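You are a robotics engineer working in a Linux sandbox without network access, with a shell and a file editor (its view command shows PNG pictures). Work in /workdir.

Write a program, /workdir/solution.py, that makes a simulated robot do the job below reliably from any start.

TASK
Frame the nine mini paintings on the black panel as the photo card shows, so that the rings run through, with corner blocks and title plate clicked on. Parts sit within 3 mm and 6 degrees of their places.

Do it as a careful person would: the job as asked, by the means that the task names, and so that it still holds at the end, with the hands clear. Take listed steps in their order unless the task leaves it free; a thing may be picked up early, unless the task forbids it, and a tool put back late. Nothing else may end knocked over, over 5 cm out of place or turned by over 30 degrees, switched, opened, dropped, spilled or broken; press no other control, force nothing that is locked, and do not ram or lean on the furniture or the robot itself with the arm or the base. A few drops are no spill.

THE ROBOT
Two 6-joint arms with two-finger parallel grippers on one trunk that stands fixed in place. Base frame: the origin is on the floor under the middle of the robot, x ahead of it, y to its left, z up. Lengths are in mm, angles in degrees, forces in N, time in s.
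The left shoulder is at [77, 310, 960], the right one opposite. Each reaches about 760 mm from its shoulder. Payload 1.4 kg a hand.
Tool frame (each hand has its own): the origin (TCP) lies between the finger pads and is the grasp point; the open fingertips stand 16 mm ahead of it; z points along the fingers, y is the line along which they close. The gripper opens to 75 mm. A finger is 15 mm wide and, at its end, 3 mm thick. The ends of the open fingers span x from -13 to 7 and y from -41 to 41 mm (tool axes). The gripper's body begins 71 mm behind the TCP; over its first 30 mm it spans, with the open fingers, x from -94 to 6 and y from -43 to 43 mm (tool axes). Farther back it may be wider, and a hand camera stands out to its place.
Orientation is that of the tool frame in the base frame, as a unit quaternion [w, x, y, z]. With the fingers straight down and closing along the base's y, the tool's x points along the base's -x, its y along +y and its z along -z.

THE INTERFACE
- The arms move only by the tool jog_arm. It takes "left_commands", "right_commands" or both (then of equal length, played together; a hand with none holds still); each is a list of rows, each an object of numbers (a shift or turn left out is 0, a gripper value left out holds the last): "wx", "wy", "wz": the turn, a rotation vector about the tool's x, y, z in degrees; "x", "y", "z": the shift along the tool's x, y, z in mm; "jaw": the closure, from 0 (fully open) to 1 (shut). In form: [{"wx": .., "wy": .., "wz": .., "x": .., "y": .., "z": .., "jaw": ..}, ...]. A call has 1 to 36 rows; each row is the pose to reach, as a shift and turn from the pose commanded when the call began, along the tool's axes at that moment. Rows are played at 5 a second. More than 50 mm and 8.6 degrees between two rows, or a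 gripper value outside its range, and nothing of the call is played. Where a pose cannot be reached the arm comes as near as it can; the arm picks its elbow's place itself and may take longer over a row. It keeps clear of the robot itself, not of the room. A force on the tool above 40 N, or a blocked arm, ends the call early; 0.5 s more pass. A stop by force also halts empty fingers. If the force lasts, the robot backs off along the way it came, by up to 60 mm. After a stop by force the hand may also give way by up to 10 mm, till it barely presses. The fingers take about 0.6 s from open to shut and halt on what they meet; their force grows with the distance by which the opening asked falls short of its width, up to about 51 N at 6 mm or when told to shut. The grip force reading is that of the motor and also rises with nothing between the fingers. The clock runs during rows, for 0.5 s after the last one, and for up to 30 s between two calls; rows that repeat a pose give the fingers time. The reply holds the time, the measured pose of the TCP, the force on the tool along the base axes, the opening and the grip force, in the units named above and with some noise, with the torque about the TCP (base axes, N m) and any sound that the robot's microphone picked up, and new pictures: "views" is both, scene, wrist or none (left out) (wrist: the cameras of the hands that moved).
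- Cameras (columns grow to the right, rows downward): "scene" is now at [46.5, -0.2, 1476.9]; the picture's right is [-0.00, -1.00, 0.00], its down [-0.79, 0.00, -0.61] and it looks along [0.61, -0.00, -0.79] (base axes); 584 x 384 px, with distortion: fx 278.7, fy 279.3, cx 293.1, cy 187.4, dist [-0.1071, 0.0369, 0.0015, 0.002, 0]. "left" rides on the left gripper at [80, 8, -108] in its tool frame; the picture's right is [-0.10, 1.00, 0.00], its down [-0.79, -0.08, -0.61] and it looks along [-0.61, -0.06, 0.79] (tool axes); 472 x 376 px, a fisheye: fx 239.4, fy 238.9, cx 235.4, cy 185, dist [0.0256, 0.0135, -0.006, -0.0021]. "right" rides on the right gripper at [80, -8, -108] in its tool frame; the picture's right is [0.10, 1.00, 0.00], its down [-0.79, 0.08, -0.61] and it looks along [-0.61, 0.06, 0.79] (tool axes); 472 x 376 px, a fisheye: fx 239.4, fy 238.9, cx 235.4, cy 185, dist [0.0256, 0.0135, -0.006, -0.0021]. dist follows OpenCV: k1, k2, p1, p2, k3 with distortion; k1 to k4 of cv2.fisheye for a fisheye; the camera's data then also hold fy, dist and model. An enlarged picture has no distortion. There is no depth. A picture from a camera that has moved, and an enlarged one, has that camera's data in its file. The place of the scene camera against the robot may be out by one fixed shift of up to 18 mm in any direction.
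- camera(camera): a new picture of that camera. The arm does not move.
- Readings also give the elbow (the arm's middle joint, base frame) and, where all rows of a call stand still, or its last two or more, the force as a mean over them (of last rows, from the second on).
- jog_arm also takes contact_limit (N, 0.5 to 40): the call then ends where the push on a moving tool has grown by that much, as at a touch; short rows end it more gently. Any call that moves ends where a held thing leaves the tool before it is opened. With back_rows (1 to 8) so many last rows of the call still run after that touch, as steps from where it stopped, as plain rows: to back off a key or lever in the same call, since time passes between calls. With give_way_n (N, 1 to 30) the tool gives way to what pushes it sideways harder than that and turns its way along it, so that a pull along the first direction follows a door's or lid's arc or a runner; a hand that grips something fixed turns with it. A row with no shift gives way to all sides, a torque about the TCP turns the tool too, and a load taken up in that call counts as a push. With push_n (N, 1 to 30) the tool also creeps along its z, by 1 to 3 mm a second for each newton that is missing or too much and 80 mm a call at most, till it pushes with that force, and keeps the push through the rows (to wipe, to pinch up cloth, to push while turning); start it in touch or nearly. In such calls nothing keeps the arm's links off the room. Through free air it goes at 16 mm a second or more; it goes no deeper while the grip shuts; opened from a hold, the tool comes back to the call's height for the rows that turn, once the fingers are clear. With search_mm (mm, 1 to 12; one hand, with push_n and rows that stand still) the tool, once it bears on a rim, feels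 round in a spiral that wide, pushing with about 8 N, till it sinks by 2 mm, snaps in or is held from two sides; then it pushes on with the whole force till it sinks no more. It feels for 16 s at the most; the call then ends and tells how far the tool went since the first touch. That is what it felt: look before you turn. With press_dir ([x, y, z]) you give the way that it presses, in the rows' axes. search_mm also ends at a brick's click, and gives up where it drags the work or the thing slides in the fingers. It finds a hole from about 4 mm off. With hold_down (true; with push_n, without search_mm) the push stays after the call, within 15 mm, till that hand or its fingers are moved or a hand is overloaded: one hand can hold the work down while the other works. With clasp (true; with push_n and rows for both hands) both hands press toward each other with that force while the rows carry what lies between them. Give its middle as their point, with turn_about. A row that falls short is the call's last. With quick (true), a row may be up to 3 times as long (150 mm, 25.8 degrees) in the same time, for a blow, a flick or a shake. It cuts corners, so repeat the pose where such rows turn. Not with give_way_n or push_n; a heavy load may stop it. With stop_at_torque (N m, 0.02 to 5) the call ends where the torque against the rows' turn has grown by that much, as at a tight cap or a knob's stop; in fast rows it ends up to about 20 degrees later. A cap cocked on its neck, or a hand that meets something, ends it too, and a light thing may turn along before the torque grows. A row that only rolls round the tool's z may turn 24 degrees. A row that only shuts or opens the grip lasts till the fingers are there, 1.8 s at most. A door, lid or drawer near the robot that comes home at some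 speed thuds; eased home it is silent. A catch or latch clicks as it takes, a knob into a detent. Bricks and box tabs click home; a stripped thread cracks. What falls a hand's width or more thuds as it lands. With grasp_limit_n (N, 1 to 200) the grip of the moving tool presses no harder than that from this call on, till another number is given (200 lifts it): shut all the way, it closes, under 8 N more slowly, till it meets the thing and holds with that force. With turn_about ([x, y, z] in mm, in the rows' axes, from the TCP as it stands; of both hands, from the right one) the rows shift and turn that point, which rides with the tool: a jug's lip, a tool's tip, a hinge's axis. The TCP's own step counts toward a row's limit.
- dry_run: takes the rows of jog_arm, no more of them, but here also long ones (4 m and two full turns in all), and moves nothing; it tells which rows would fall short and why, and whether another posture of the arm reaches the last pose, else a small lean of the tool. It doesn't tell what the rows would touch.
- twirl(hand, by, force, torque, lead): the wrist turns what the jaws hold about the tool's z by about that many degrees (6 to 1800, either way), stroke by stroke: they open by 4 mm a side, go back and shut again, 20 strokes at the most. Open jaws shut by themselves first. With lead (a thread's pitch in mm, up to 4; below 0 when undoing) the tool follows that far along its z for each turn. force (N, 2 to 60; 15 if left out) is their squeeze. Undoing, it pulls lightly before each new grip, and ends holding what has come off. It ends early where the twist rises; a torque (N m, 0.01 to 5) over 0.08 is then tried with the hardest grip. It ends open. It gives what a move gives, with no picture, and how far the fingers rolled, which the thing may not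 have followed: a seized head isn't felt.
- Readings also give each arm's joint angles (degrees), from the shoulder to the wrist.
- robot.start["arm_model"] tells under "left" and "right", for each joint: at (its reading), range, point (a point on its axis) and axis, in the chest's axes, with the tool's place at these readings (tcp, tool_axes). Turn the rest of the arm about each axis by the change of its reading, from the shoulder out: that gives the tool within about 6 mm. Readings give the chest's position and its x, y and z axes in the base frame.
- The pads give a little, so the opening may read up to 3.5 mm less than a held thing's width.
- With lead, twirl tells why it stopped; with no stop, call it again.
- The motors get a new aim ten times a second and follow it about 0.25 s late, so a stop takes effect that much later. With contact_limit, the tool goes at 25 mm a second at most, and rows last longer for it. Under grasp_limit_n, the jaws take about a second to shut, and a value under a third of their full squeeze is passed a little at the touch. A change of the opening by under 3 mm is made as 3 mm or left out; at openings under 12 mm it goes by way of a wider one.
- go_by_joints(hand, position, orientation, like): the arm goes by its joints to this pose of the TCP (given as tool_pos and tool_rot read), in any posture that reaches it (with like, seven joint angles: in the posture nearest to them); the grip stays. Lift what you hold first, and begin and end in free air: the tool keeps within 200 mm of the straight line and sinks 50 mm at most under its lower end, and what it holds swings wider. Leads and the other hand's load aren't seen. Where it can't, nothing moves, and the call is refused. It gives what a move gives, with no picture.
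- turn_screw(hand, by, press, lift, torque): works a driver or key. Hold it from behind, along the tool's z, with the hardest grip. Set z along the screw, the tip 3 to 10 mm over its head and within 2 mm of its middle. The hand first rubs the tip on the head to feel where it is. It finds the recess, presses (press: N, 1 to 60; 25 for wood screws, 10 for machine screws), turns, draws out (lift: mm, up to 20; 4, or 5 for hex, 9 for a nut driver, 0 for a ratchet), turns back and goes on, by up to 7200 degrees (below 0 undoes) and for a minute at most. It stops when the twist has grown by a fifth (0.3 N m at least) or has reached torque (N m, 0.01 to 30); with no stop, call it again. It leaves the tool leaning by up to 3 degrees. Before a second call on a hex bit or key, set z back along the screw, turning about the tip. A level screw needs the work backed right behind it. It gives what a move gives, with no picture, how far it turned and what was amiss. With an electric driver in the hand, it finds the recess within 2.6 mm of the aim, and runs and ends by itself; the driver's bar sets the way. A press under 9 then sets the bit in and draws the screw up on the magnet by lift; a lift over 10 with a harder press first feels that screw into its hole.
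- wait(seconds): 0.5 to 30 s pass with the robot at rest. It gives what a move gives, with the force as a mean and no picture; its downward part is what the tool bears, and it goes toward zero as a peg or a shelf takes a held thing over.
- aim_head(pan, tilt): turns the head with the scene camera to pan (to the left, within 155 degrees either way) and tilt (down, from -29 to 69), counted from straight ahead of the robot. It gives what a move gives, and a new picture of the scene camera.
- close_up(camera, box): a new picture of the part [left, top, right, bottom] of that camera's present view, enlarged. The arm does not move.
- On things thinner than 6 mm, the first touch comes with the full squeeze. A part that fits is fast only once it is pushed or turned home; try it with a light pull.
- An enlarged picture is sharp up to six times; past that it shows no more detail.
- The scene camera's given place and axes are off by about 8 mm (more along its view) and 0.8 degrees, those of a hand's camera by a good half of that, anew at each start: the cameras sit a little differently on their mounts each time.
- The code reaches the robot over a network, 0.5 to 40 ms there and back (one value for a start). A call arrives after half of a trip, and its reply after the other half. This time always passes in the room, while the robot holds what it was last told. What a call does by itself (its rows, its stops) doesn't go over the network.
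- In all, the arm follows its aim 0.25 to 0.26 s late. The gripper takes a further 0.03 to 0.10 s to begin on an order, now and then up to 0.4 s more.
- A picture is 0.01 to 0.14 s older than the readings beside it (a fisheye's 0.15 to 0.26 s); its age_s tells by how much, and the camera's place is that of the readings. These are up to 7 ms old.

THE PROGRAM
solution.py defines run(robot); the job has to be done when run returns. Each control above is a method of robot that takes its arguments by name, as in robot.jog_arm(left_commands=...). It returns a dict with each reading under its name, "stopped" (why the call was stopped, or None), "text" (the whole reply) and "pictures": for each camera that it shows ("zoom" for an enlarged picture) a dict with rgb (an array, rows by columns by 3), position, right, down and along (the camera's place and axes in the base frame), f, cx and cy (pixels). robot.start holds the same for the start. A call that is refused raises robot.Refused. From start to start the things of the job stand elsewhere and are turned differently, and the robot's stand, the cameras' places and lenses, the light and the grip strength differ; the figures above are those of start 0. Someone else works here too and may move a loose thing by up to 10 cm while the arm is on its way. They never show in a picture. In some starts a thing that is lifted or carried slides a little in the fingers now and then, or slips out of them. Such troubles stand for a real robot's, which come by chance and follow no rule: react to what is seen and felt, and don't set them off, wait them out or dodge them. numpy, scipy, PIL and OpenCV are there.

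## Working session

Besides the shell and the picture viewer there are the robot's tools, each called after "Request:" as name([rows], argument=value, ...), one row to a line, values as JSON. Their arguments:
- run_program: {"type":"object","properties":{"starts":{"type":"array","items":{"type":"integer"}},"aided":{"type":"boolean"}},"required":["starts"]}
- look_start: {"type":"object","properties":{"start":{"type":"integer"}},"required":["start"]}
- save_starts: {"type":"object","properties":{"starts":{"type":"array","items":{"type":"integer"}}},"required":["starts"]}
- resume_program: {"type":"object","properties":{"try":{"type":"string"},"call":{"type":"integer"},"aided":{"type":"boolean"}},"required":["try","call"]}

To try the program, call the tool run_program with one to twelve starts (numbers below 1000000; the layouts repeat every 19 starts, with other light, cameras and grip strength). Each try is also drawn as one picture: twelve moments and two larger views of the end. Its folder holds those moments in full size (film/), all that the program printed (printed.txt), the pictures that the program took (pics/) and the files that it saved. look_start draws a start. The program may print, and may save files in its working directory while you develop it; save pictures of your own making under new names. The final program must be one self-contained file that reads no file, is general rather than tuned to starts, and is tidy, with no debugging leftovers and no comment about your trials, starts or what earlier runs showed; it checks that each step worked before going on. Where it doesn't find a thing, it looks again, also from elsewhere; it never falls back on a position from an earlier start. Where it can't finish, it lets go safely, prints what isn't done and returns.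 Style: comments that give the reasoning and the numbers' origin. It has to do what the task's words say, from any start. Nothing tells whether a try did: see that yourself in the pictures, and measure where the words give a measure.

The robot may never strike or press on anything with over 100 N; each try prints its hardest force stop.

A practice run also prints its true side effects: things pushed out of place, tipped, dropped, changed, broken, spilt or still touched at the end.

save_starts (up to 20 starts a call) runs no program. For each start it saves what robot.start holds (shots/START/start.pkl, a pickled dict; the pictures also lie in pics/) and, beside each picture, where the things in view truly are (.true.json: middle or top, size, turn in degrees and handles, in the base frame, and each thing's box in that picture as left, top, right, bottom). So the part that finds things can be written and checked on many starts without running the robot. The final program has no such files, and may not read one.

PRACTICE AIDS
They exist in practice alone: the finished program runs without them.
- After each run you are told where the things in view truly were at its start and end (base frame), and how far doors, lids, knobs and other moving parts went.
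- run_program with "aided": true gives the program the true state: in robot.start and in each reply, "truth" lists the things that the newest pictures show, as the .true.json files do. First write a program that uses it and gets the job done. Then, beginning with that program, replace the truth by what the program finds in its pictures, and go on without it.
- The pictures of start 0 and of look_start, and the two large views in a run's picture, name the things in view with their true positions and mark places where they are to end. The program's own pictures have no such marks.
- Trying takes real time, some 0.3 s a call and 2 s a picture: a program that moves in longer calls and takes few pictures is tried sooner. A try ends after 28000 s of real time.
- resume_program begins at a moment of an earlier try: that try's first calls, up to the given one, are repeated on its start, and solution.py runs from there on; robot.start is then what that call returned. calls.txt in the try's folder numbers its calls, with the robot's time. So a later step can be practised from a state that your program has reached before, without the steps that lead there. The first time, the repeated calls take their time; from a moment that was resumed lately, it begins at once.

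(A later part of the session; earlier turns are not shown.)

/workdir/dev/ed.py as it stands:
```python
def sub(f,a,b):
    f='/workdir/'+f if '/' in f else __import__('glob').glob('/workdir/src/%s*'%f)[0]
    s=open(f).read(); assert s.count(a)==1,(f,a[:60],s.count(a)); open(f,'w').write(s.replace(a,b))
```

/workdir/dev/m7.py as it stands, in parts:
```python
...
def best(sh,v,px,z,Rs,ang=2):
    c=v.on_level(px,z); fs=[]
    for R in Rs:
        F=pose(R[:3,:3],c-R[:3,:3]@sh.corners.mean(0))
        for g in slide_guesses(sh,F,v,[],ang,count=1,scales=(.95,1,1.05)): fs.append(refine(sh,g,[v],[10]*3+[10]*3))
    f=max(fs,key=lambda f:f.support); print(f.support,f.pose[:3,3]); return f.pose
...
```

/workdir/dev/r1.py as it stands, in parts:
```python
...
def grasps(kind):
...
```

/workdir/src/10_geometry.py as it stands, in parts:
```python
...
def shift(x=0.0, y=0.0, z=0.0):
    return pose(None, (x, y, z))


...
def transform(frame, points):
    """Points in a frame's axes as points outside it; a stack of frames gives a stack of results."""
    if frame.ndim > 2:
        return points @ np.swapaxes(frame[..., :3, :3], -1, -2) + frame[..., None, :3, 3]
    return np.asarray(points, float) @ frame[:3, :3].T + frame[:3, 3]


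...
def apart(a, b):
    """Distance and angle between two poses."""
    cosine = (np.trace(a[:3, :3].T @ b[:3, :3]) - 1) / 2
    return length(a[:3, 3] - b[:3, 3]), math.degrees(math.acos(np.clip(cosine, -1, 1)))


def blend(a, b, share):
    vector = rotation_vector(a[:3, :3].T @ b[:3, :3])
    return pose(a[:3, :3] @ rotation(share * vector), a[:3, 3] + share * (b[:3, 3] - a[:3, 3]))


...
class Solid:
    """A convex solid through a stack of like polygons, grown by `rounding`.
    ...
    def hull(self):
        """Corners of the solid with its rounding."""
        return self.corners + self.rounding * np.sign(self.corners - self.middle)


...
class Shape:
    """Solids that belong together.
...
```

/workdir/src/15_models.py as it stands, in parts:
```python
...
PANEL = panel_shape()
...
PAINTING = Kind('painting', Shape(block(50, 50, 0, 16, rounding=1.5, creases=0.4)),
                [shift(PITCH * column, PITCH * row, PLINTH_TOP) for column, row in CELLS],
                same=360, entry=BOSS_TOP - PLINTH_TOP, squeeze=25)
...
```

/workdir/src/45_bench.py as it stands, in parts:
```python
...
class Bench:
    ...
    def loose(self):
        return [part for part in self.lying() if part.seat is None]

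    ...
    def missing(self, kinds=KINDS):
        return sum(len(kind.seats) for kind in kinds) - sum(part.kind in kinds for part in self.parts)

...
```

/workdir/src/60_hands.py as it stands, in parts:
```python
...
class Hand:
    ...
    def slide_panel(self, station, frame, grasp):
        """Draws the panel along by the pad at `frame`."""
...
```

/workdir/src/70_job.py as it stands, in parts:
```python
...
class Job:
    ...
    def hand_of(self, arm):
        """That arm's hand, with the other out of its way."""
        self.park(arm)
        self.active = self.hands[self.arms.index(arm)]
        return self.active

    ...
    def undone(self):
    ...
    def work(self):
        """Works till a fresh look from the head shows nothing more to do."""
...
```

```bash
cd /workdir && sed -n 1,318p src/45_bench.py
```

```text
# ----------------------------------------------------------------------------
# The table and what is on it, as the head's camera shows them.
# ----------------------------------------------------------------------------

def stitched(tiles):
    """One picture from enlarged parts of the same view."""
    f = float(np.median([tile['f'] for tile in tiles]))
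    spans = [(np.array([(0, 0), tile['rgb'].shape[1::-1]]) - (tile['cx'], tile['cy'])) / tile['f'] for tile in tiles]
    low, high = np.min(spans, axis=0)[0], np.max(spans, axis=0)[1]
    flat = np.dstack(np.meshgrid(*(np.arange(a, b, 1 / f) for a, b in zip(low, high))))
    image, depth = np.zeros((*flat.shape[:2], 3), np.uint8), np.full(flat.shape[:2], -np.inf)
    for tile in tiles:
        pixels = np.float32(flat * tile['f'] + (tile['cx'], tile['cy']))
        inner = np.minimum(pixels, np.array(tile['rgb'].shape[1::-1]) - 1 - pixels).min(axis=2)
        part = cv2.remap(tile['rgb'], pixels, None, cv2.INTER_CUBIC, borderMode=cv2.BORDER_REPLICATE)
        image[inner > depth], depth = part[inner > depth], np.maximum(depth, inner)
    return dict(tiles[0], rgb=image, f=f, fy=f, cx=-low[0] * f, cy=-low[1] * f)


def table_grid(level, step):
    """Level points over all that the arms can reach."""
    x, y = np.meshgrid(np.arange(120, 920, step), np.arange(-860, 860, step), indexing='ij')
    return np.dstack([x, y, np.full(x.shape, level)]).astype(float)


def patches(view, evidence, level, size, margin=0.0):
    """Level rectangles that hold more of the evidence than the bands beside them: (middle, yaw), best first."""
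    step = float(np.clip(min(size) / 10, 2.5, 5))
    grid = table_grid(level, step)
    pixels = view.project(grid)
    top = sample(cv2.GaussianBlur(np.float32(evidence), (0, 0), 0.4 * step), pixels)[..., 0]
    rows, columns = (2 * round(side / step / 2) + 1 for side in size)
    down, across = (round((side / 2 + margin) / step + 2) for side in size)
    span = math.ceil(math.hypot(*top.shape))
    best, yaws = np.zeros(top.shape, np.float32), np.zeros(top.shape)
    for yaw in np.arange(0, 90 if size[0] == size[1] else 180, 3 if max(size) > 150 else 10):
        warp = cv2.getRotationMatrix2D((top.shape[1] / 2, top.shape[0] / 2), -float(yaw), 1)
        warp[:, 2] += (span - np.array(top.shape[::-1])) / 2
        turned = cv2.warpAffine(top, warp, (span, span))
        ends, sides = cv2.blur(turned, (columns, 3)), cv2.blur(turned, (3, rows))
        beside = (np.maximum(np.roll(ends, down, 0), np.roll(ends, -down, 0)) * size[1]
                  + np.maximum(np.roll(sides, across, 1), np.roll(sides, -across, 1)) * size[0]) / sum(size)
        response = cv2.warpAffine(cv2.blur(turned, (columns, rows)) - 0.8 * beside, warp, top.shape[::-1],
                                  flags=cv2.WARP_INVERSE_MAP | cv2.INTER_LINEAR)
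        yaws[response > best], best = yaw, np.maximum(best, response)
    best[~view.inside(pixels)] = 0
    while best.max() > 0.04:
        peak = np.unravel_index(best.argmax(), best.shape)
        yield grid[peak], yaws[peak]
        local = (grid - grid[peak]) @ rotation((0, 0, yaws[peak]))
        best[(np.abs(local[..., :2]) < np.array(size) / 2 + min(size) / 3).all(axis=2)] = 0


def pad_patterns(view, level, count):
    """Where three by three light squares lie at the pitch of the panel's pads: (middle, yaw)."""
    step = 4
    grid, ticks = table_grid(level, step), np.arange(-120, 121, step)
    top = np.log(sample(cv2.GaussianBlur(view.image.max(axis=2), (0, 0), 1.5), view.project(grid))[..., 0] + 10)
    top, yaws, responses = np.pad(top, len(ticks) // 2, 'edge'), np.arange(0, 90, 3), []
    for yaw in yaws:
        local = np.dstack(np.meshgrid(ticks, ticks, indexing='ij')) @ rotation((0, 0, yaw))[:2, :2]
        pads = (np.abs((local + PITCH / 2) % PITCH - PITCH / 2) < 20).all(axis=2)
        field = (np.abs(local) < 1.5 * PITCH).all(axis=2)
        responses.append(cv2.matchTemplate(top, np.float32(field * (pads - pads[field].mean())), cv2.TM_CCORR))
    best, found = np.max(responses, axis=0), []
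    for _ in range(count):
        peak = np.unravel_index(best.argmax(), best.shape)
        found.append((grid[peak], yaws[np.argmax([response[peak] for response in responses])]))
        best[np.linalg.norm(grid - grid[peak], axis=2) < PITCH / 2] = 0
    return found


class Survey:
    """A view of the table, with each pixel's evidence for each kind of thing.

    The limits lie between the tints of the materials: redness and yellowness are
    about 0.2 and 0.4 for the boards, 0.3 and 0.55 for the rails, 0.3 and 0.2 for
    the corner blocks, and 0.2 and 0.85 for the brass.
    """

    def __init__(self, view, places):
        # The table's grey is at most of the places; the rest is warmer or darker.
        self.view, smooth, pixels = view, cv2.GaussianBlur(view.image, (0, 0), 0.8), view.project(places)
        colours = sample(smooth, pixels[view.inside(pixels)])
        red, yellow, light = tints(colours, 100)
        plain = (red + yellow <= np.median(red + yellow)) & (light >= np.percentile(light, 30))
        red, yellow, light = tints(smooth, np.median(colours[plain], axis=0))
        dark = ramp(light, -0.3, -0.6)
        paint = np.max([ramp(-red, 0.06, 0.2), ramp(-yellow, 0.06, 0.2), ramp(red, 0.5, 0.65) * (1 - dark),
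                        ramp(yellow - 3 * red, 0.3, 0.6), ramp(red - 2 * yellow, 0.2, 0.35) * (1 - dark)], axis=0)
        self.wood = ramp(red + yellow, 0.15, 0.4) * (1 - dark)
        self.bare = (1 - ramp(red + yellow, 0.15, 0.4)) * ramp(light, -0.9, -0.6)
        self.glare = ramp(light, 0.03, 0.12) * ramp(smooth.min(axis=2), 170, 210)
        self.evidence = {
            PAINTING: np.maximum(paint, self.glare),
            PLATE: ramp(yellow - red, 0.28, 0.52) * ramp(red, -0.1, 0) * (1 - dark),
            CORNER: dark * ramp(red, 0.08, 0.18) * ramp(yellow - red, 0.2, 0.1),
            RAIL: ramp(red + yellow, 0.1, 1.1) * ramp(yellow - red, -0.05, 0.1) * (1 - paint)}

    def share(self, kind, frame):
        """The mean evidence within the outline of a part's topmost solid."""
        covered = self.view.outline(Shape(kind.shape.solids[-1]), frame)
        return float(self.evidence[kind][covered].mean()) if covered.any() else 0.0

    def search(self, shape, frames, reach, count):
        """The best unlike poses that these give when slid over the level by up to `reach` (x, y) to meet edges."""
        found, grid = [], np.array(list(itertools.product(*(np.arange(-r, r + 1, 2.0) for r in reach), [0])))
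        for frame in frames:
            moves = grid @ rotation((0, 0, heading(frame[:3, 0]))).T
            scores = moved_scores(self.view, shape, frame, moves)
            for _ in range(3):
                found.append((scores.max(), shift(*moves[scores.argmax()]) @ frame))
                scores[np.linalg.norm(moves - moves[scores.argmax()], axis=1) < 5] = 0
        chosen = []
        for _, frame in sorted(found, key=lambda item: -item[0]):
            if len(chosen) < count and all(max(np.divide(apart(frame, other), (4, 8))) > 1 for other in chosen):
                chosen.append(frame)
        return chosen


def levelled(frame):
    return pose(rotation(turn_onto(frame[:3, 2], Z_AXIS)) @ frame[:3, :3], frame[:3, 3])


def find_panel(survey, shape, level, doubt):
    """The panel's fit, when its face is within `doubt` of that level."""
    eye, fits = survey.view.camera[:3, 3], []
    tilt = 2.0 if doubt else 0.2
    for middle, yaw in pad_patterns(survey.view, level + BOSS_TOP, 6):
        places = [middle + (middle - eye) * rise / (middle[2] - eye[2]) for rise in np.arange(-doubt, doubt + 1, 15)]
        frames = [shift(*place - BOSS_TOP * Z_AXIS) @ turn(z=yaw + extra) for place in places for extra in range(0, 360, 90)]
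        fits += [refine(shape, frame, survey.view, [20, 20, 1 + doubt, tilt, tilt, 5])
                 for frame in survey.search(shape, frames, (12, 12), 3)]
        if max((fit.support for fit in fits), default=0) > 0.7:
            break
    return max(fits, key=lambda fit: fit.support, default=Fit(None))


def find_edge(survey, level, panel):
    """The table's near edge, as a frame whose x points onto the table."""
    best = (-1, None)
    for yaw in np.arange(-12, 12.1, 0.5):
        frame = shift(*panel[:2, 3], level) @ turn(z=yaw)
        x, y = np.meshgrid(np.arange(-120, -480, -1.0), np.arange(-400, 401, 10.0), indexing='ij')
        points = transform(frame, np.dstack([x, y, 0 * x]))
        light = np.log(sample(survey.view.image, survey.view.project(points))[..., 2] + 10)
        # In blue the grey top is much lighter than its wooden rim and the floor.
        drop = np.percentile(light[:-3] - light[3:], 30, axis=1)
        if drop.max() > best[0]:
            best = (drop.max(), frame @ shift(x[np.argmax(drop > 0.7 * drop.max()), 0]))
    return best[1]


def find_sides(survey, edge):
    """How far the grey top reaches each way along its edge. Of its nearer 500 mm, a board covers 300."""
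    sides = []
    for side in (-1, 1):
        x, y = np.meshgrid(np.arange(20, 520, 10.0), side * np.arange(400, 1100, 10.0))
        pixels = survey.view.project(transform(edge, np.dstack([x, y, 0 * x])))
        share = (sample(np.float32(survey.bare), pixels)[..., 0] * survey.view.inside(pixels)).mean(axis=1)
        beyond = [share[row:row + 6].max() < 0.3 for row in range(len(share) - 1)]
        sides.append(y[(beyond + [True]).index(True), 0])
    return sides


class Terrain:
    """A map, in cells of 1 mm, of how high the things stand. Each solid counts as flat-topped."""

    CORNER, SIZE = np.array([60, -900]), (960, 1800)

    def __init__(self, things, level):
        self.maps = {0: np.full(self.SIZE, level, np.float32)}
        hulls = [transform(frame, solid.hull()) for shape, frame in things for solid in shape.solids]
        for hull in sorted(hulls, key=lambda points: points[:, 2].max()):
            outline = cv2.convexHull(np.int32(np.round((hull[:, :2] - self.CORNER)[:, ::-1] * 8)))
            cv2.fillConvexPoly(self.maps[0], outline, float(hull[:, 2].max()), shift=3)

    def at(self, points, margin=0):
        """The greatest height within `margin` of each point; below zero, the least."""
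        if margin not in self.maps:
            size = 2 * abs(margin) + 1
            kernel = cv2.getStructuringElement(cv2.MORPH_ELLIPSE if size < 12 else cv2.MORPH_RECT, (size, size))
            self.maps[margin] = (cv2.dilate if margin > 0 else cv2.erode)(self.maps[0], kernel)
        cells = np.clip(np.round(points[..., :2] - self.CORNER).astype(int), 0, np.array(self.SIZE) - 1)
        return self.maps[margin][cells[..., 0], cells[..., 1]]

    def gap(self, points, margin=0):
        """How far the lowest of the points is above the things."""
        return (points[..., 2] - self.at(points, margin)).min(axis=-1)

    def rest(self, kind, frame, margin=0):
        """The pose in which a part comes to lie here: its middle as low as can be."""
        for _ in range(3):
            points, middle = transform(frame, kind.skin), transform(frame, kind.middle)
            heights = self.at(points, margin)
            if np.ptp(heights) < 0.5:
                break
            arms = np.column_stack([np.ones(len(points)), points[:, :2] - middle[:2]])
            rise, along_x, along_y = linprog([1, 0, 0], -arms, points[:, 2] - heights,
                                             bounds=[(None, None), *[(-0.2, 0.2)] * 2]).x
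            frame = shift(z=rise) @ turn_about(np.degrees([along_y, -along_x, 0]), middle) @ frame
        return shift(z=-self.gap(transform(frame, kind.skin), margin)) @ frame


class Bench:
    """The table, the things that stay on it, and the parts."""

    SURE, LIKELY, POSSIBLE = 0.7, 0.62, 0.45    # scores of fits: most parts are over the first, chance edges under the second
    OVERHANG = 25   # of the panel over the table's edge: no more than its rim, which is 17 to the pegs

    def __init__(self, survey, panel, card):
        self.panel, self.card = panel, card
        self.level = panel[2, 3] - PANEL_THICKNESS
        self.edge = find_edge(survey, self.level, panel)
        self.sides = find_sides(survey, self.edge)
        self.stand = card.obstacle(self.level)
        self.boards, self.parts = [], []
        self.misses = []    # kinds and places for which a hand has looked in vain
        self.hints = []     # kinds and places of faint fits, and from where they were seen
        self.find_boards(survey)
        sides = np.vstack([transform(frame, shape.corners) for shape, frame in self.fixtures()])[:, 1]
        self.span = [sides.min(), sides.max()]

    def find_boards(self, survey):
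        fits = []
        wood = survey.wood * self.on_table(survey) * ~survey.view.outline(PANEL, self.panel)
        for middle, yaw in self.best_patches(4, survey.view, wood, self.level + BOARD_THICKNESS, (260, 300)):
            frames = [shift(*middle[:2], self.level) @ turn(z=yaw + extra) for extra in (-3, 0, 3)]
            fits += [refine(BOARD, frame, survey.view, [10, 10, 1, 0.1, 0.1, 5])
                     for frame in survey.search(BOARD, frames, (24, 24), 1)]
        self.boards = [shift(*fit.pose[:2, 3], self.level) @ turn(z=heading(fit.pose[:3, 0]))
                       for fit in sorted(fits, key=lambda fit: -fit.support)[:2] if fit.support > 0.45]

    def on_table(self, survey):
        """The pixels in which a part may show: not the floor, and not the card."""
        view = survey.view
        pixels = np.dstack(np.meshgrid(np.arange(view.width), np.arange(view.height)))
        return (self.from_edge(view.on_level(pixels, self.level)) > -2) & ~view.outline(*self.stand)

    def best_patches(self, count, *arguments):
        """The first patches that are not beside the table."""
        return itertools.islice((patch for patch in patches(*arguments) if self.between_sides(patch[0])), count)

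    def between_sides(self, points):
        along = (points - self.edge[:3, 3]) @ self.edge[:3, 1]
        return (along > self.sides[0] + 10) & (along < self.sides[1] - 10)

    def fixtures(self):
        return [(PANEL, self.panel), self.stand] + [(BOARD, frame) for frame in self.boards]

    def things(self, *left_out):
        return self.fixtures() + [(part.shape, part.pose) for part in self.lying() if part not in left_out]

    def terrain(self, *left_out):
        return Terrain(self.things(*left_out), self.level)

    def from_edge(self, points):
        return (points - self.edge[:3, 3]) @ self.edge[:3, 0]

    def within(self, points, margin):
        """Which points are sure to be on the table: its sides lie beyond all that has been seen on it."""
        return (self.from_edge(points) > margin) & (points[..., 1] > self.span[0]) & (points[..., 1] < self.span[1])

    def bare_places(self):
        places = table_grid(self.level, 8).reshape(-1, 3)
        return places[(self.terrain().at(places, 15) < self.level + 1) & self.between_sides(places)
                      & (self.from_edge(places) > 15) & (self.from_edge(places) < 550)]

    def on_panel(self, part):
        return PANEL.solids[0].distance(transform(inverse(self.panel), part.middle()[None]) * (1, 1, 0))[0] < 1

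    def lying(self):
        return [part for part in self.parts if not part.grip]

    def loose(self):
        return [part for part in self.lying() if part.seat is None]

    def strays(self):
        return [part for part in self.loose() if self.on_panel(part)]

    def open_seats(self, part):
        """The seats that a part may take now. A corner block's cap covers the ends of two rails."""
        def taken(kind):
            return {other.seat for other in self.parts if other.kind is kind}

        def covered(seat):
            points = transform(self.panel @ part.kind.seats[seat], part.kind.skin)
            return any(other.shape.distance(transform(inverse(other.pose), points)).min() < 12
                       for other in self.strays() if other is not part)

        seats = [part.cell] if part.kind is PAINTING else range(len(part.kind.seats))
        return [seat for seat in seats if seat not in taken(part.kind) and not covered(seat)
                and (part.kind is not CORNER or {seat, (seat - 1) % 4} <= taken(RAIL))]

    def near_seats(self, part):
        """The open seats on the robot's half of the panel's rim."""
        return [seat for seat in self.open_seats(part) if part.kind is not PAINTING
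                and (self.panel[:3, :3] @ part.kind.seats[seat][:3, 3]) @ self.edge[:3, 0] < 50]

    def claim_seat(self, part):
        """Takes a part that is found on a seat as seated. A hand has yet to look at it."""
        for seat, yaw in itertools.product(self.open_seats(part), range(0, 360, part.kind.same)):
            frame = self.panel @ part.kind.seats[seat] @ turn(z=yaw)
            distance, angle = apart(frame, part.pose)
            if distance < 4 and angle < 6:
                part.seat, part.pose = seat, frame

    def assembly(self, *left_out):
        """The panel with what sits on it. The parts have some play, so their edges count less."""
        solids = [solid.moved(part.kind.seats[part.seat], 0.4) for part in self.parts
                  if part.seat is not None and part not in left_out for solid in part.shape.solids]
        return Shape(*PANEL.solids, *solids)

    def move_panel(self, frame):
        for part in self.lying():
            if self.on_panel(part):
                part.pose = frame @ inverse(self.panel) @ part.pose
        self.panel = frame
```

```bash
cd /workdir && cat src/50_plan.py
```

```text
# ----------------------------------------------------------------------------
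# Planning: which hand takes a part how, and where it has to be set down on
# the way. Costs are in rough units of risk; a fresh grip costs REGRIP.
# ----------------------------------------------------------------------------

REGRIP = 4.0
HOVER = 40.0            # a hand has to reach this far above each grip, too
LEANS = np.arange(-40, 56, 5)
CORNER_DROP = 4.0       # a corner block is let go this high, as the fingertips come down on the rails


class Grasp:
    """A tool pose in a thing's frame. A lean above zero lowers the camera."""

    def __init__(self, frame, width, lean, cost=0.0, fit_to_seat=True):
        self.frame, self.width, self.lean, self.cost, self.fit_to_seat = frame, width, lean, cost, fit_to_seat


def pinch(height, depth, floor, lean):
    """The tool with its tips `depth` past a point on the z axis, but no lower than `floor`."""
    sin, cos = abs(math.sin(math.radians(lean))), math.cos(math.radians(lean))
    half = (FINGER_FRONT - FINGER[-1][1]) / 2
    if cos > 0.3:
        depth = min(depth, (height - floor - half * sin) / cos)
    return shift(z=height) @ turn(y=180 - lean) @ shift(half - FINGER_FRONT, 0, depth - FINGER_TIP)


def all_grasps():
    """Grips across the middle for exact work, and off the middle for things at the end of the reach."""
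    grasps = {kind: [] for kind in KINDS}
    for lean in LEANS:
        for yaw, (offset, floor, cost) in itertools.product((0, 90, 180, 270), ((0, 4, 0), (0, 9, 2), (-16, 4, 2))):
            frame = turn(z=yaw) @ shift(offset) @ pinch(9.5, 7, floor, lean)
            grasps[PAINTING].append(Grasp(frame, 50, lean, cost, offset == 0))
        for yaw, offset in itertools.product((0, 180), (0, -26, 26)):
            frame = turn(z=yaw) @ shift(offset) @ pinch(7.5, 5, 2.5, lean)
            grasps[PLATE].append(Grasp(frame, 22, lean, abs(offset) / 12, offset == 0))
        # 25 mm off the middle of a rail, its near end comes into the camera's view.
        for yaw, offset in itertools.product((0, 180), (-80, -55, -25, 15, 55, 80)):
            frame = turn(z=yaw) @ shift(offset) @ pinch(19, 6, 10, lean)
            cost = abs(offset + 25) / 50 + (offset / 60) ** 2
            grasps[RAIL].append(Grasp(frame, 20, lean, cost))
            if abs(lean) <= 30 and lean % 10 == 0:  # for a rail on its side, or upside down
                along = turn(z=yaw) @ shift(offset)
                sideways = shift(z=13) @ turn(x=-90) @ along @ pinch(6, 4, 0.5, lean)
                grasps[RAIL] += [Grasp(sideways, 26, lean, cost, False),
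                                 Grasp(turn(x=180) @ along @ pinch(-4, 5, -10, lean), 20, lean, cost, False)]
    for lean, yaw in itertools.product(range(-175, 181, 5), (0, 90, 180, 270)):
        if lean % 10 == 0 or abs(lean) < 60:
            grasps[CORNER].append(Grasp(turn(z=yaw) @ pinch(30.75, 9, 0, lean), 34, lean, 0, False))
        if -15 <= lean <= 35:  # the camera sees the stem, and the tips stay high enough over the rails
            grasps[CORNER].append(Grasp(turn(z=yaw) @ pinch(30.75, 9, 22.5, lean), 34, lean, 0.1))
        if 30 <= lean < 60:
            grasps[CORNER].append(Grasp(turn(z=yaw) @ shift(-10) @ pinch(30.75, 9, 0, lean), 34, lean, 1.5, False))
    return grasps


GRASPS = all_grasps()


@functools.lru_cache(maxsize=None)
def hand_points(opening):
    """The fingers' ends, whose place is well known, and the rest of the hand."""
    points = gripper_points(opening)
    return points[points[:, 2] > -30], points[points[:, 2] <= -30]


def clear_of(terrain, tools, opening, margin):
    """Whether the hand can come down to these poses. Its body needs more room than its tips."""
    tips, body = (transform(tools, points) for points in hand_points(round(opening)))
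    return (terrain.gap(tips, margin) > 0) & (terrain.gap(body, 3 + 3 * margin) > 4 * margin)


def crowding(terrain, tools, width):
    """Nothing where 8 mm are free beside each finger, too much where there are not even 3."""
    return np.where(clear_of(terrain, tools, width + 6, 1), 1.2 * ~clear_of(terrain, tools, width + 16, 3), np.inf)


def angles_to(tools, other):
    return np.degrees(np.arccos(np.clip(((tools[..., :3, :3] * other[:3, :3]).sum(axis=(-1, -2)) - 1) / 2, -1, 1)))


def strain(arm, tools):
    """The cost of these poses for an arm: near its limits it cannot correct its aim."""
    read = shift(*-arm.errors[10:13]) @ tools
    room = np.minimum(Posture(arm.base, read).room, Posture(arm.base, shift(z=HOVER) @ read).room + 2)
    lean = np.degrees(np.arccos(np.clip(-tools[..., 2, 2], -1, 1)))
    costs = np.where(room < 3, np.inf, np.maximum(14 - room, 0) ** 2 / 40 + (lean / 30) ** 2)
    for failure in arm.failures:  # what has failed is not the first choice again
        near = np.linalg.norm(tools[..., :2, 3] - failure[:2, 3], axis=-1) < 25
        costs = costs + near * (0.7 + 1.5 * (angles_to(tools, failure) < 15))
    return costs


def grasp_costs(arms, terrain, frame, grasps):
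    """The cost of each grasp on a thing at this pose, one row for each arm."""
    tools = frame @ np.array([grasp.frame for grasp in grasps])
    costs = np.array([strain(arm, tools) for arm in arms])
    widths = np.array([grasp.width for grasp in grasps])
    for width in set(widths):
        some = np.flatnonzero((widths == width) & (costs < np.inf).any(axis=0))
        costs[:, some] += crowding(terrain, tools[some], width)
    return costs


class Step:
    """One pick and put, or one nudge. The goal is given in the panel's frame if it is a seat."""

    def __init__(self, cost, part, arm=None, grasp=None, goal=None, seat=None, rest=None, push=None):
        self.cost, self.part, self.arm, self.grasp = cost, part, arm, grasp
        self.goal, self.seat, self.rest, self.push = goal, seat, rest, push


class Spots:
    """Level places with room around them, and the ways to set one part down there."""

    def __init__(self, arms, bench, part, kept_free):
        kind, self.arms, self.grasps = part.kind, arms, GRASPS[part.kind]
        self.terrain, taken = bench.terrain(part), Terrain(bench.things(part) + kept_free, bench.level)
        places = table_grid(0, 35).reshape(-1, 3)
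        places = places[bench.within(places, 45) & (places[:, 0] < 640)]
        self.held, self.rest, risks = [], [], []
        for (held, rest), yaw in itertools.product(kind.drops, range(0, 360, 30)):
            room = 0 if np.allclose(held, rest) else 2.5  # for the finger under a part that is to tip over
            held, rest = (self.grounded(kind, turn(z=yaw) @ frame) for frame in (held, rest))
            points = places[:, None] + transform(held, kind.skin[::3])
            level = taken.at(points, -6).min(axis=1)
            fine = ((taken.at(points, 9).max(axis=1) < level + 0.5) & (level < bench.level + BOARD_THICKNESS + 0.5)
                    & bench.within(points, 12).all(axis=1))
            for (x, y, _), z in zip(places[fine], level[fine]):
                self.held.append(shift(x, y, z + room) @ held)
                self.rest.append(shift(x, y, z) @ rest)
                # Tipping over is less sure than setting down, and by the edge a slip ends on the floor.
                risks.append(REGRIP * (2 if room else 1) + max(110 - bench.from_edge(self.rest[-1][:3, 3]), 0) / 30)
        self.risks = np.float32(risks)
        self.put, self.take = (self.rough_costs(frames) for frames in (self.held, self.rest))
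        self.checked = set()

    @staticmethod
    def grounded(kind, frame):
        frame = frame @ shift(*-kind.middle)
        return shift(z=-transform(frame, kind.skin)[:, 2].min()) @ frame

    def rough_costs(self, frames):
        """Costs by place, arm and grasp, with only the table top in the way."""
        grips = np.array([grasp.frame for grasp in self.grasps])
        bodies = np.array([transform(grasp.frame, hand_points(grasp.width + 6)[1]) for grasp in self.grasps])
        costs = np.full((len(frames), len(self.arms), len(grips)), np.inf, np.float32)
        for tilt, indices in itertools.groupby(range(len(frames)), lambda index: tuple(frames[index][2, :3].round(3))):
            some, able = np.array(list(indices)), np.flatnonzero((bodies @ tilt).min(axis=1) > -20)
            for chunk in np.array_split(some, 1 + len(some) // 400):
                tools = np.array([frames[index] for index in chunk])[:, None] @ grips[able]
                for row, arm in enumerate(self.arms):
                    costs[chunk[:, None], row, able] = strain(arm, tools)
        return costs

    def check(self, index):
        """Puts the true costs of a place in for its rough ones. Tells whether that was done before."""
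        if index in self.checked:
            return True
        self.checked.add(index)
        self.put[index], self.take[index] = (grasp_costs(self.arms, self.terrain, frames[index], self.grasps)
                                             for frames in (self.held, self.rest))
        return False

    def route(self, first, last, stops):
        """The cheapest way with this many stops: its cost, and its first arm, grasp and place.

        `first` and `last` hold the costs of taking the part and of seating it, by arm and
        grasp. Without `last` the way ends at its last stop.
        """
        own = np.array([grasp.cost for grasp in self.grasps], np.float32)
        while self.held:
            ahead, choices = last, []
            for _ in range(stops):
                takes = self.take + own + (0 if ahead is None else np.float32(ahead))
                takes = takes.reshape(len(takes), -1)
                onward = self.put + (takes.min(axis=1) + self.risks)[:, None, None]
                ahead = onward.min(axis=0)
                choices.append((onward.argmin(axis=0), takes.argmin(axis=1)))
            total = first + ahead
            grip, places = total.argmin(), []
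            if total.min() == np.inf:
                break
            for place_for, grip_for in reversed(choices):
                places.append(place_for.flat[grip])
                grip = grip_for[places[-1]]
            if all([self.check(place) for place in places]):
                return (total.min(), *np.unravel_index(total.argmin(), total.shape), places[0])
        return np.inf, 0, 0, None


class Nudge:
    """A stroke of the shut fingers that moves a part along the table. With a pivot it swings the part."""

    PRESS = 10.0    # sent this much too low, the leaning hand presses with about 3 N

    def __init__(self, tools, way, press, pivot, cost):
        self.tools, self.way, self.press, self.pivot, self.cost = np.array(tools), way, press, pivot, cost
        self.lever = None if pivot is None else np.cross(self.tools[0, :3] @ (0, 0, FINGER_TIP, 1) - pivot, way)[2]
        self.longest = 120 if pivot is None else int(min(120, 0.8 * abs(self.lever)))

    def motion(self, distance):
        if self.pivot is None:
            return shift(*self.way * distance)
        return turn_about((0, 0, math.degrees(distance / self.lever)), self.pivot)


def nudges(part, bearing, terrain):
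    """The strokes for fingers that lean along this bearing.

    Rolled a quarter turn, the camera is clear of the table at any lean, and the hand
    reaches 60 mm farther than it can grip. It draws a part by pressing on its far top
    edge, which also keeps it from toppling, or a flat one by pressing on its top. A long
    part is swung by drawing or pushing one of its ends.
    """
    ahead, aside, _ = rotation((0, 0, bearing)).T
    points, middle = transform(part.pose, part.kind.skin), part.middle()
    across = (points - middle) @ aside
    lengthy = part.kind in (RAIL, PLATE) and np.ptp(across) > 0.8 * part.kind.size[0]
    for share in (0, -0.42, 0.42, -0.25, 0.25) if lengthy else [0]:
        line = share * np.ptp(across)
        under = points[np.abs(across - line) < 8]
        under = under + np.outer(line - (under - middle) @ aside, aside)
        near = under[(under @ ahead).argmin()]
        pivot = points[(across * share).argmin()] if share else None
        hooks, tops, pokes = [], [], []
        for lean, roll in itertools.product(range(20, 66, 5), (-90, 90)):
            axes = turn(z=bearing) @ turn(y=180 - lean)

            def placed(point, thickness, back):
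                return shift(*point) @ axes @ shift(-thickness, 0, back - FINGER_TIP) @ turn(z=roll)

            # A finger is 2.9 mm thick at its tip and tapers by 9 degrees, so 4.2 mm at 8 mm behind it.
            if lean >= 40:
                hooks.append(placed(under[(under @ (axes @ turn(y=-9))[:3, 0]).argmin()], 4.2, 8))
                tops.append(placed((*(near + 14 * ahead)[:2], under[:, 2].max()), 2.9, 0))
            pokes.append(placed((*(near - 10 * ahead)[:2], terrain.at(near) + 2.5), 2.9, 0))
        if abs(share) != 0.25:
            yield Nudge(hooks, -ahead, Nudge.PRESS, pivot, 0)
        if part.kind is PAINTING:
            yield Nudge(tops, -ahead, Nudge.PRESS, pivot, 2)
        if part.kind is not CORNER:
            yield Nudge(pokes, ahead, 0, pivot, 1)


class Planner:
    """The next step for the bench as it stands."""

    def __init__(self, bench, arms, sweep=None):
        self.bench, self.arms, self.kept_free = bench, arms, [(sweep, np.eye(4))] if sweep else []
        self.seatings = {}
        # Seats are judged with the frame finished, so that the order of the work blocks none.
        beside = [(part.shape, part.pose) for part in bench.lying() if not bench.on_panel(part)]
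        seated = [(kind.shape, bench.panel @ seat) for kind in KINDS for seat in kind.seats]
        self.finished = Terrain(bench.fixtures() + beside + seated, bench.level)

    def takings(self, part):
        """The costs of taking a part, by arm and grasp. One that is held has only the grip that it has."""
        grasps = GRASPS[part.kind]
        if part.grip:
            return np.array([[0 if (arm, grasp) == part.grip else np.inf for grasp in grasps] for arm in self.arms])
        return grasp_costs(self.arms, self.bench.terrain(part), part.pose, grasps) + [grasp.cost for grasp in grasps]

    def seating(self, kind, seat):
        """The ways in which a part fits this seat: (costs by arm and grasp, seat, pose)."""
        if (kind, seat) not in self.seatings:
            grasps, lift = GRASPS[kind], shift(z=CORNER_DROP if kind is CORNER else 0)
            # The lower the camera, the flatter it sees the seat.
            extra = [(grasp.lean / (20 if grasp.lean > 0 else 35)) ** 2 if grasp.fit_to_seat and -25 <= grasp.lean <= 35
                     else np.inf for grasp in grasps]
            frames = [kind.seats[seat] @ turn(z=yaw) for yaw in range(0, 360, kind.same)]
            self.seatings[kind, seat] = [
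                (grasp_costs(self.arms, self.finished, lift @ self.bench.panel @ frame, grasps) + extra, seat, frame)
                for frame in frames]
        return self.seatings[kind, seat]

    def endings(self, part, seats):
        return [way for seat in seats for way in self.seating(part.kind, seat)]

    def direct(self, part, seats):
        """The best way to bring a part to one of these seats with one grip."""
        first, best = self.takings(part), Step(np.inf, part)
        for last, seat, frame in self.endings(part, seats):
            total = first + last
            if total.min() < best.cost:
                arm, grasp = np.unravel_index(total.argmin(), total.shape)
                best = Step(total.min(), part, self.arms[arm], GRASPS[part.kind][grasp], frame, seat)
        return best

    def staged(self, part, seats=()):
        """The first step of the best way by places on the table: to one of these seats, or only aside."""
        first, best, aside = self.takings(part), Step(np.inf, part), not seats
        last = None if aside else np.min([costs for costs, _, _ in self.endings(part, seats)], axis=0)
        if first.min() < np.inf and (aside or last.min() < np.inf):
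            spots = Spots(self.arms, self.bench, part, self.kept_free)
            for stops in (1,) if aside else (1, 2, 3):
                if first.min() + stops * REGRIP < best.cost:
                    cost, arm, grasp, place = spots.route(first, last, stops)
                    if cost < best.cost:
                        best = Step(cost, part, self.arms[arm], GRASPS[part.kind][grasp],
                                    spots.held[place], rest=spots.rest[place])
        return best

    def awkwardness(self, part, terrain, frame):
        """The cost of the best grip on a part at this pose. Where there is none, it grows with the reach that lacks."""
        grasps = GRASPS[part.kind]
        costs = grasp_costs(self.arms, terrain, frame, grasps) + [grasp.cost for grasp in grasps]
        tools = frame @ np.array([grasp.frame for grasp in grasps])
        room = max(Posture(arm.base, tools[tools[:, 2, 2] < -0.75]).room.max() for arm in self.arms)
        return min(costs.min(), 15 + max(3 - room, 0) / 2)

    def nudged(self, part):
        """The best way to move a part along the table to where it can be gripped, or nearer to that."""
        terrain, points = self.bench.terrain(part), transform(part.pose, part.kind.skin)
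        best, now = Step(np.inf, part), self.awkwardness(part, terrain, part.pose)
        ground = terrain.at(points).max() + 1
        for nudge in (nudge for bearing in range(-120, 121, 15) for nudge in nudges(part, bearing, terrain)):
            costs = np.array([strain(arm, nudge.tools) for arm in self.arms])
            for distance in range(0, nudge.longest + 1, 10):
                tools, motion = shift(*nudge.way * distance) @ nudge.tools, nudge.motion(distance)
                able = clear_of(terrain, tools, 0, 1) & np.isfinite([strain(arm, tools) for arm in self.arms])
                costs, moved = np.where(able, costs, np.inf), transform(motion, points)
                if (costs.min() >= best.cost or terrain.at(moved, min(distance // 10, 3)).max() > ground
                        or self.bench.from_edge(moved).min() < 20):
                    break
                then = self.awkwardness(part, terrain, motion @ part.pose)
                cost = costs.min() + nudge.cost + then + distance / 60
                if then < now - 1 and cost < best.cost:
                    arm, index = np.unravel_index(costs.argmin(), costs.shape)
                    best = Step(cost, part, self.arms[arm], Grasp(inverse(part.pose) @ nudge.tools[index], 0, 0),
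                                rest=motion @ part.pose, push=(nudge.way * distance, nudge.press))
        return best

    def next_step(self, parts, seats_for, aside=False, limit=np.inf):
        """The cheapest pick and put for one of these parts, or None. The easy ones go first and make room."""
        for step in sorted((self.direct(part, seats_for(part)) for part in parts), key=lambda step: step.cost):
            seats = seats_for(step.part)
            if step.cost > REGRIP + 1 and (seats or aside):
                step = min(step, self.staged(step.part, () if aside else seats), key=lambda step: step.cost)
            if step.cost < limit:
                return step
        return None

    def next_nudge(self, parts):
        step = min(map(self.nudged, parts), key=lambda step: step.cost, default=None)
        return step if step and step.cost < np.inf else None
```

```bash
cd /workdir/dev && python3 - <<'EOF'
from ed import sub
sub('45','''        self.hints = []     # kinds and places of faint fits, and from where they were seen
''','''        self.hints = []     # kinds and places of faint fits, and from where they were seen
        self.origin = None  # where the panel lay before it was drawn in
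        self.handle = None  # the pad that stays bare, to push it back by
''')
sub('45','''        seats = [part.cell] if part.kind is PAINTING else range(len(part.kind.seats))
''','''        seats = {part.cell} - {self.handle} if part.kind is PAINTING else range(len(part.kind.seats))
''')
sub('45','''    def station(self):
        """Where the panel is to lie for the work, and the room that it sweeps on the way there.
''','''    def work_place(self):
        """Where the panel is to be drawn to for the work; None if it is there.
''')
sub('45','''                    outline = cv2.convexHull(np.float32(np.vstack([corners, corners + move])[:, :2]))[:, 0]
                    rings = [np.column_stack([outline, np.full(len(outline), self.level + z)]) for z in (0, 40)]
                    return shift(*move) @ self.panel, Shape(Solid(rings, rounding=5))
            pull -= 10
        return None, None
''','''                    return shift(*move) @ self.panel
            pull -= 10
        return None

    def displacement(self):
        return 0.0 if self.origin is None else apart(self.panel, self.origin)[0]

    def own_place(self):
        """Where the panel is to be pushed back to; None if it is there. Of the 50 mm allowed, 15 ease the reach."""
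        return blend(self.origin, self.panel, 15 / self.displacement()) if self.displacement() > 38 else None

    def sweep(self, place):
        """The room that the panel takes on its way to a place."""
        corners = transform(np.array([self.panel, place]), PANEL.solids[0].hull()[:4]).reshape(-1, 3)
        outline = cv2.convexHull(np.float32(corners[:, :2]))[:, 0]
        rings = [np.column_stack([outline, np.full(len(outline), self.level + z)]) for z in (0, 40)]
        return Shape(Solid(rings, rounding=5))
''')
sub('70','''        self.stale = False      # things may have moved since the head last looked
''','''        self.stale = False      # things may have moved since the head last looked
        self.returning = False  # the panel is to go back to where it lay
''')
sub('70','''        for seat in PAINTING.seats:  # a painting on a pad leaves the fingers no room''','''        for pad, seat in enumerate(PAINTING.seats):  # a painting on a pad leaves the fingers no room''')
sub('70','''            best = min(best, (costs.min(), self.arms[arm], seat, grasps[index]), key=lambda item: item[0])
        if best[0] < np.inf:
            self.hand_of(best[1]).slide_panel(station, *best[2:])

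    def station(self):
        return self.bench.station() if self.slides < self.MOST_SLIDES else (None, None)
''','''            best = min(best, (costs.min(), self.arms[arm], pad, grasps[index]), key=lambda item: item[0])
        if best[0] < np.inf:
            _, arm, pad, grasp = best
            if bench.origin is None:
                bench.origin, bench.handle = bench.panel, pad
            self.hand_of(arm).slide_panel(station, PAINTING.seats[pad], grasp)

    def station(self):
        """Where the panel has yet to go, and the room that it sweeps on the way there."""
        place = self.bench.own_place() if self.returning else self.bench.work_place()
        return (None, None) if place is None or self.slides >= self.MOST_SLIDES else (place, self.bench.sweep(place))
''')
sub('70','''# the pads stay bare till the panel has been drawn in by one of them''','''# the pads stay bare till the panel has been slid by one of them''')
sub('70','''        return notes
''','''        return notes + ['the panel is not back in its place'] * (self.bench.displacement() > 50)
''')
sub('70','''        idle, long_shots = 0, 3
''','''        idle, long_shots, self.slides = 0, 3, 0
''')
sub('70','''            if idle > 2 or (idle > 1 and not self.undone()):
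                break
''','''            if idle > 2 or (idle > 1 and not self.bench.missing()):
                break

    def assemble(self):
        """The panel is drawn within reach, filled but for one pad, and pushed back by that pad."""
        bench = self.bench
        self.work()
        if bench.handle is not None:
            bench.handle, self.returning = None, len(bench.loose()) + bench.missing() == 1
            self.work()
        if self.returning and bench.loose():  # it is better out of its place than unfinished
            self.returning = False
            self.work()
''')
sub('70','''        try:
            self.work()
        finally:''','''        try:
            self.assemble()
        finally:''')
EOF
grep -n "station" ../src/*.py dbg.py st.py d3.py | grep -v "^../src/70\|^../src/60"; sed -n 1,45p ../src/10_geometry.py | grep -n "def transform" -A8; for r in 031_start51 031_start62 031_start64 031_start53 031_start56 031_start76; do grep -A12 SLIDE ../runs/$r/trace.txt | grep "SLIDE\|shut" | head -4 | cut -c1-120; done; cat st.py | head -40
```

```text
 195   237 SLIDE right [577.2 -14.9 776.9] to [428.7 -14.9 776.9]
 204   248   shut 41.4 41.6
 233   283   shut 50 49.6
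 279   348 SLIDE left [526.    9.4 761.2] to [410.    9.4 761.2]
 287   357   shut 41.4 41.8
 313   391   shut 50 49.6
 274   316 SLIDE left [569.2  79.6 765.5] to [426.7  78.4 765.5]
 283   328   shut 41.4 41.8
 312   362   shut 50 49.6
 231   277 SLIDE left [525.8  92.  762.4] to [410.   92.  762.4]
 239   287   shut 41.4 41.9
 265   320   shut 50 49.7
 297   383 SLIDE right [490.2 -46.5 762.8] to [410.  -47.9 762.8]
 305   394   shut 41.4 41.8
 332   427   shut 50 49.4
 316   397 SLIDE right [568.6 -43.5 757.2] to [428.8 -44.8 757.2]
 324   408   shut 41.4 41.9
 353   444   shut 50 49.4
from fin import *
KN={k.name:k for k in KINDS}
_cards={}
def card_of(run):
    if run not in _cards:
        N=names(run)
        for i,n in enumerate(N[:40]):
            if 'zoom' in n and i and 'scene' in N[i-1] and pic(run,n)['f']>900:
                q=pic(run,n); _cards[run]=Card.find(View(q,given_pose(q)))
                if _cards[run]: break
    return _cards.get(run)
def states(run): return pickle.load(open('states/%s.pkl'%run,'rb'))
def view_at(e): return View(dict(rgb=cv2.imdecode(e['image'],1),f=e['f'],cx=e['centre'][0],cy=e['centre'][1]),e['camera'])
def bench_at(run,s,sv=None):
    b=Bench.__new__(Bench); b.card=card_of(run)
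    for k in('panel','edge','boards','level','span'): setattr(b,k,s[k])
    b.hints=[]; b.span=list(b.span); b.stand=(Shape(Solid(s['stand'][0])),s['stand'][1]); b.misses=[(KN[k],p) for k,p in s['misses']]; b.parts=[]
    for d in s['parts']:
        p=Part(KN[d['kind']],d['pose'],d['cell']); p.seat,p.home,p.clicked,p.looks=d['seat'],d['home'],d['clicked'],d['looks']; b.parts.append(p)
    if sv is not None and 'find_sides' in globals(): b.sides=find_sides(sv,b.edge)
    return b
RUNS=sorted(os.path.basename(f)[:-4] for f in glob.glob('states/*.pkl'))
def head_survey(v,level=750): return Survey(v,table_grid(level,8)[25:85,45:170])
def firsts():
    """first head views: (name, view, card)"""
    import sv as _s
    from v2 import load
    for n in range(19,38):
        v=_s.scene(n); L=load(n); p=[e['reply']['pictures']['zoom'] for e in L['log'] if e['tag']=='card'][0]; c=Card.find(View(p,given_pose(p)))
        if c is None:
            p=[e['reply']['pictures']['scene'] for e in L['log'] if e['tag']=='head'][0]
            p=dict(p,rgb=cv2.undistort(p['rgb'],np.array([[p['f'],0,p['cx']],[0,p['f'],p['cy']],[0,0,1]]),np.array(p['dist'])),model=None); c=Card.find(View(p,given_pose(p)))
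        yield n,v,c
    for d in sorted(glob.glob('../runs/01[3678]*')):
        run=os.path.basename(d); p=stitched([pic(run,n) for n in surveys(run)[0]]); yield int(run.split('start')[1]),View(p,given_pose(p)),card_of(run)
def first_bench(v,c,find=True):
    sv=head_survey(v); f=find_panel(sv,PANEL,750,45); fix=turn_about(turn_onto(f.pose[:3,2],Z_AXIS),v.camera[:3,3]); v.camera=fix@v.camera
    c.frame=fix@c.frame; b=Bench(sv,fix@f.pose,c)
    if find: b.find_parts(sv)
    return sv,b
```

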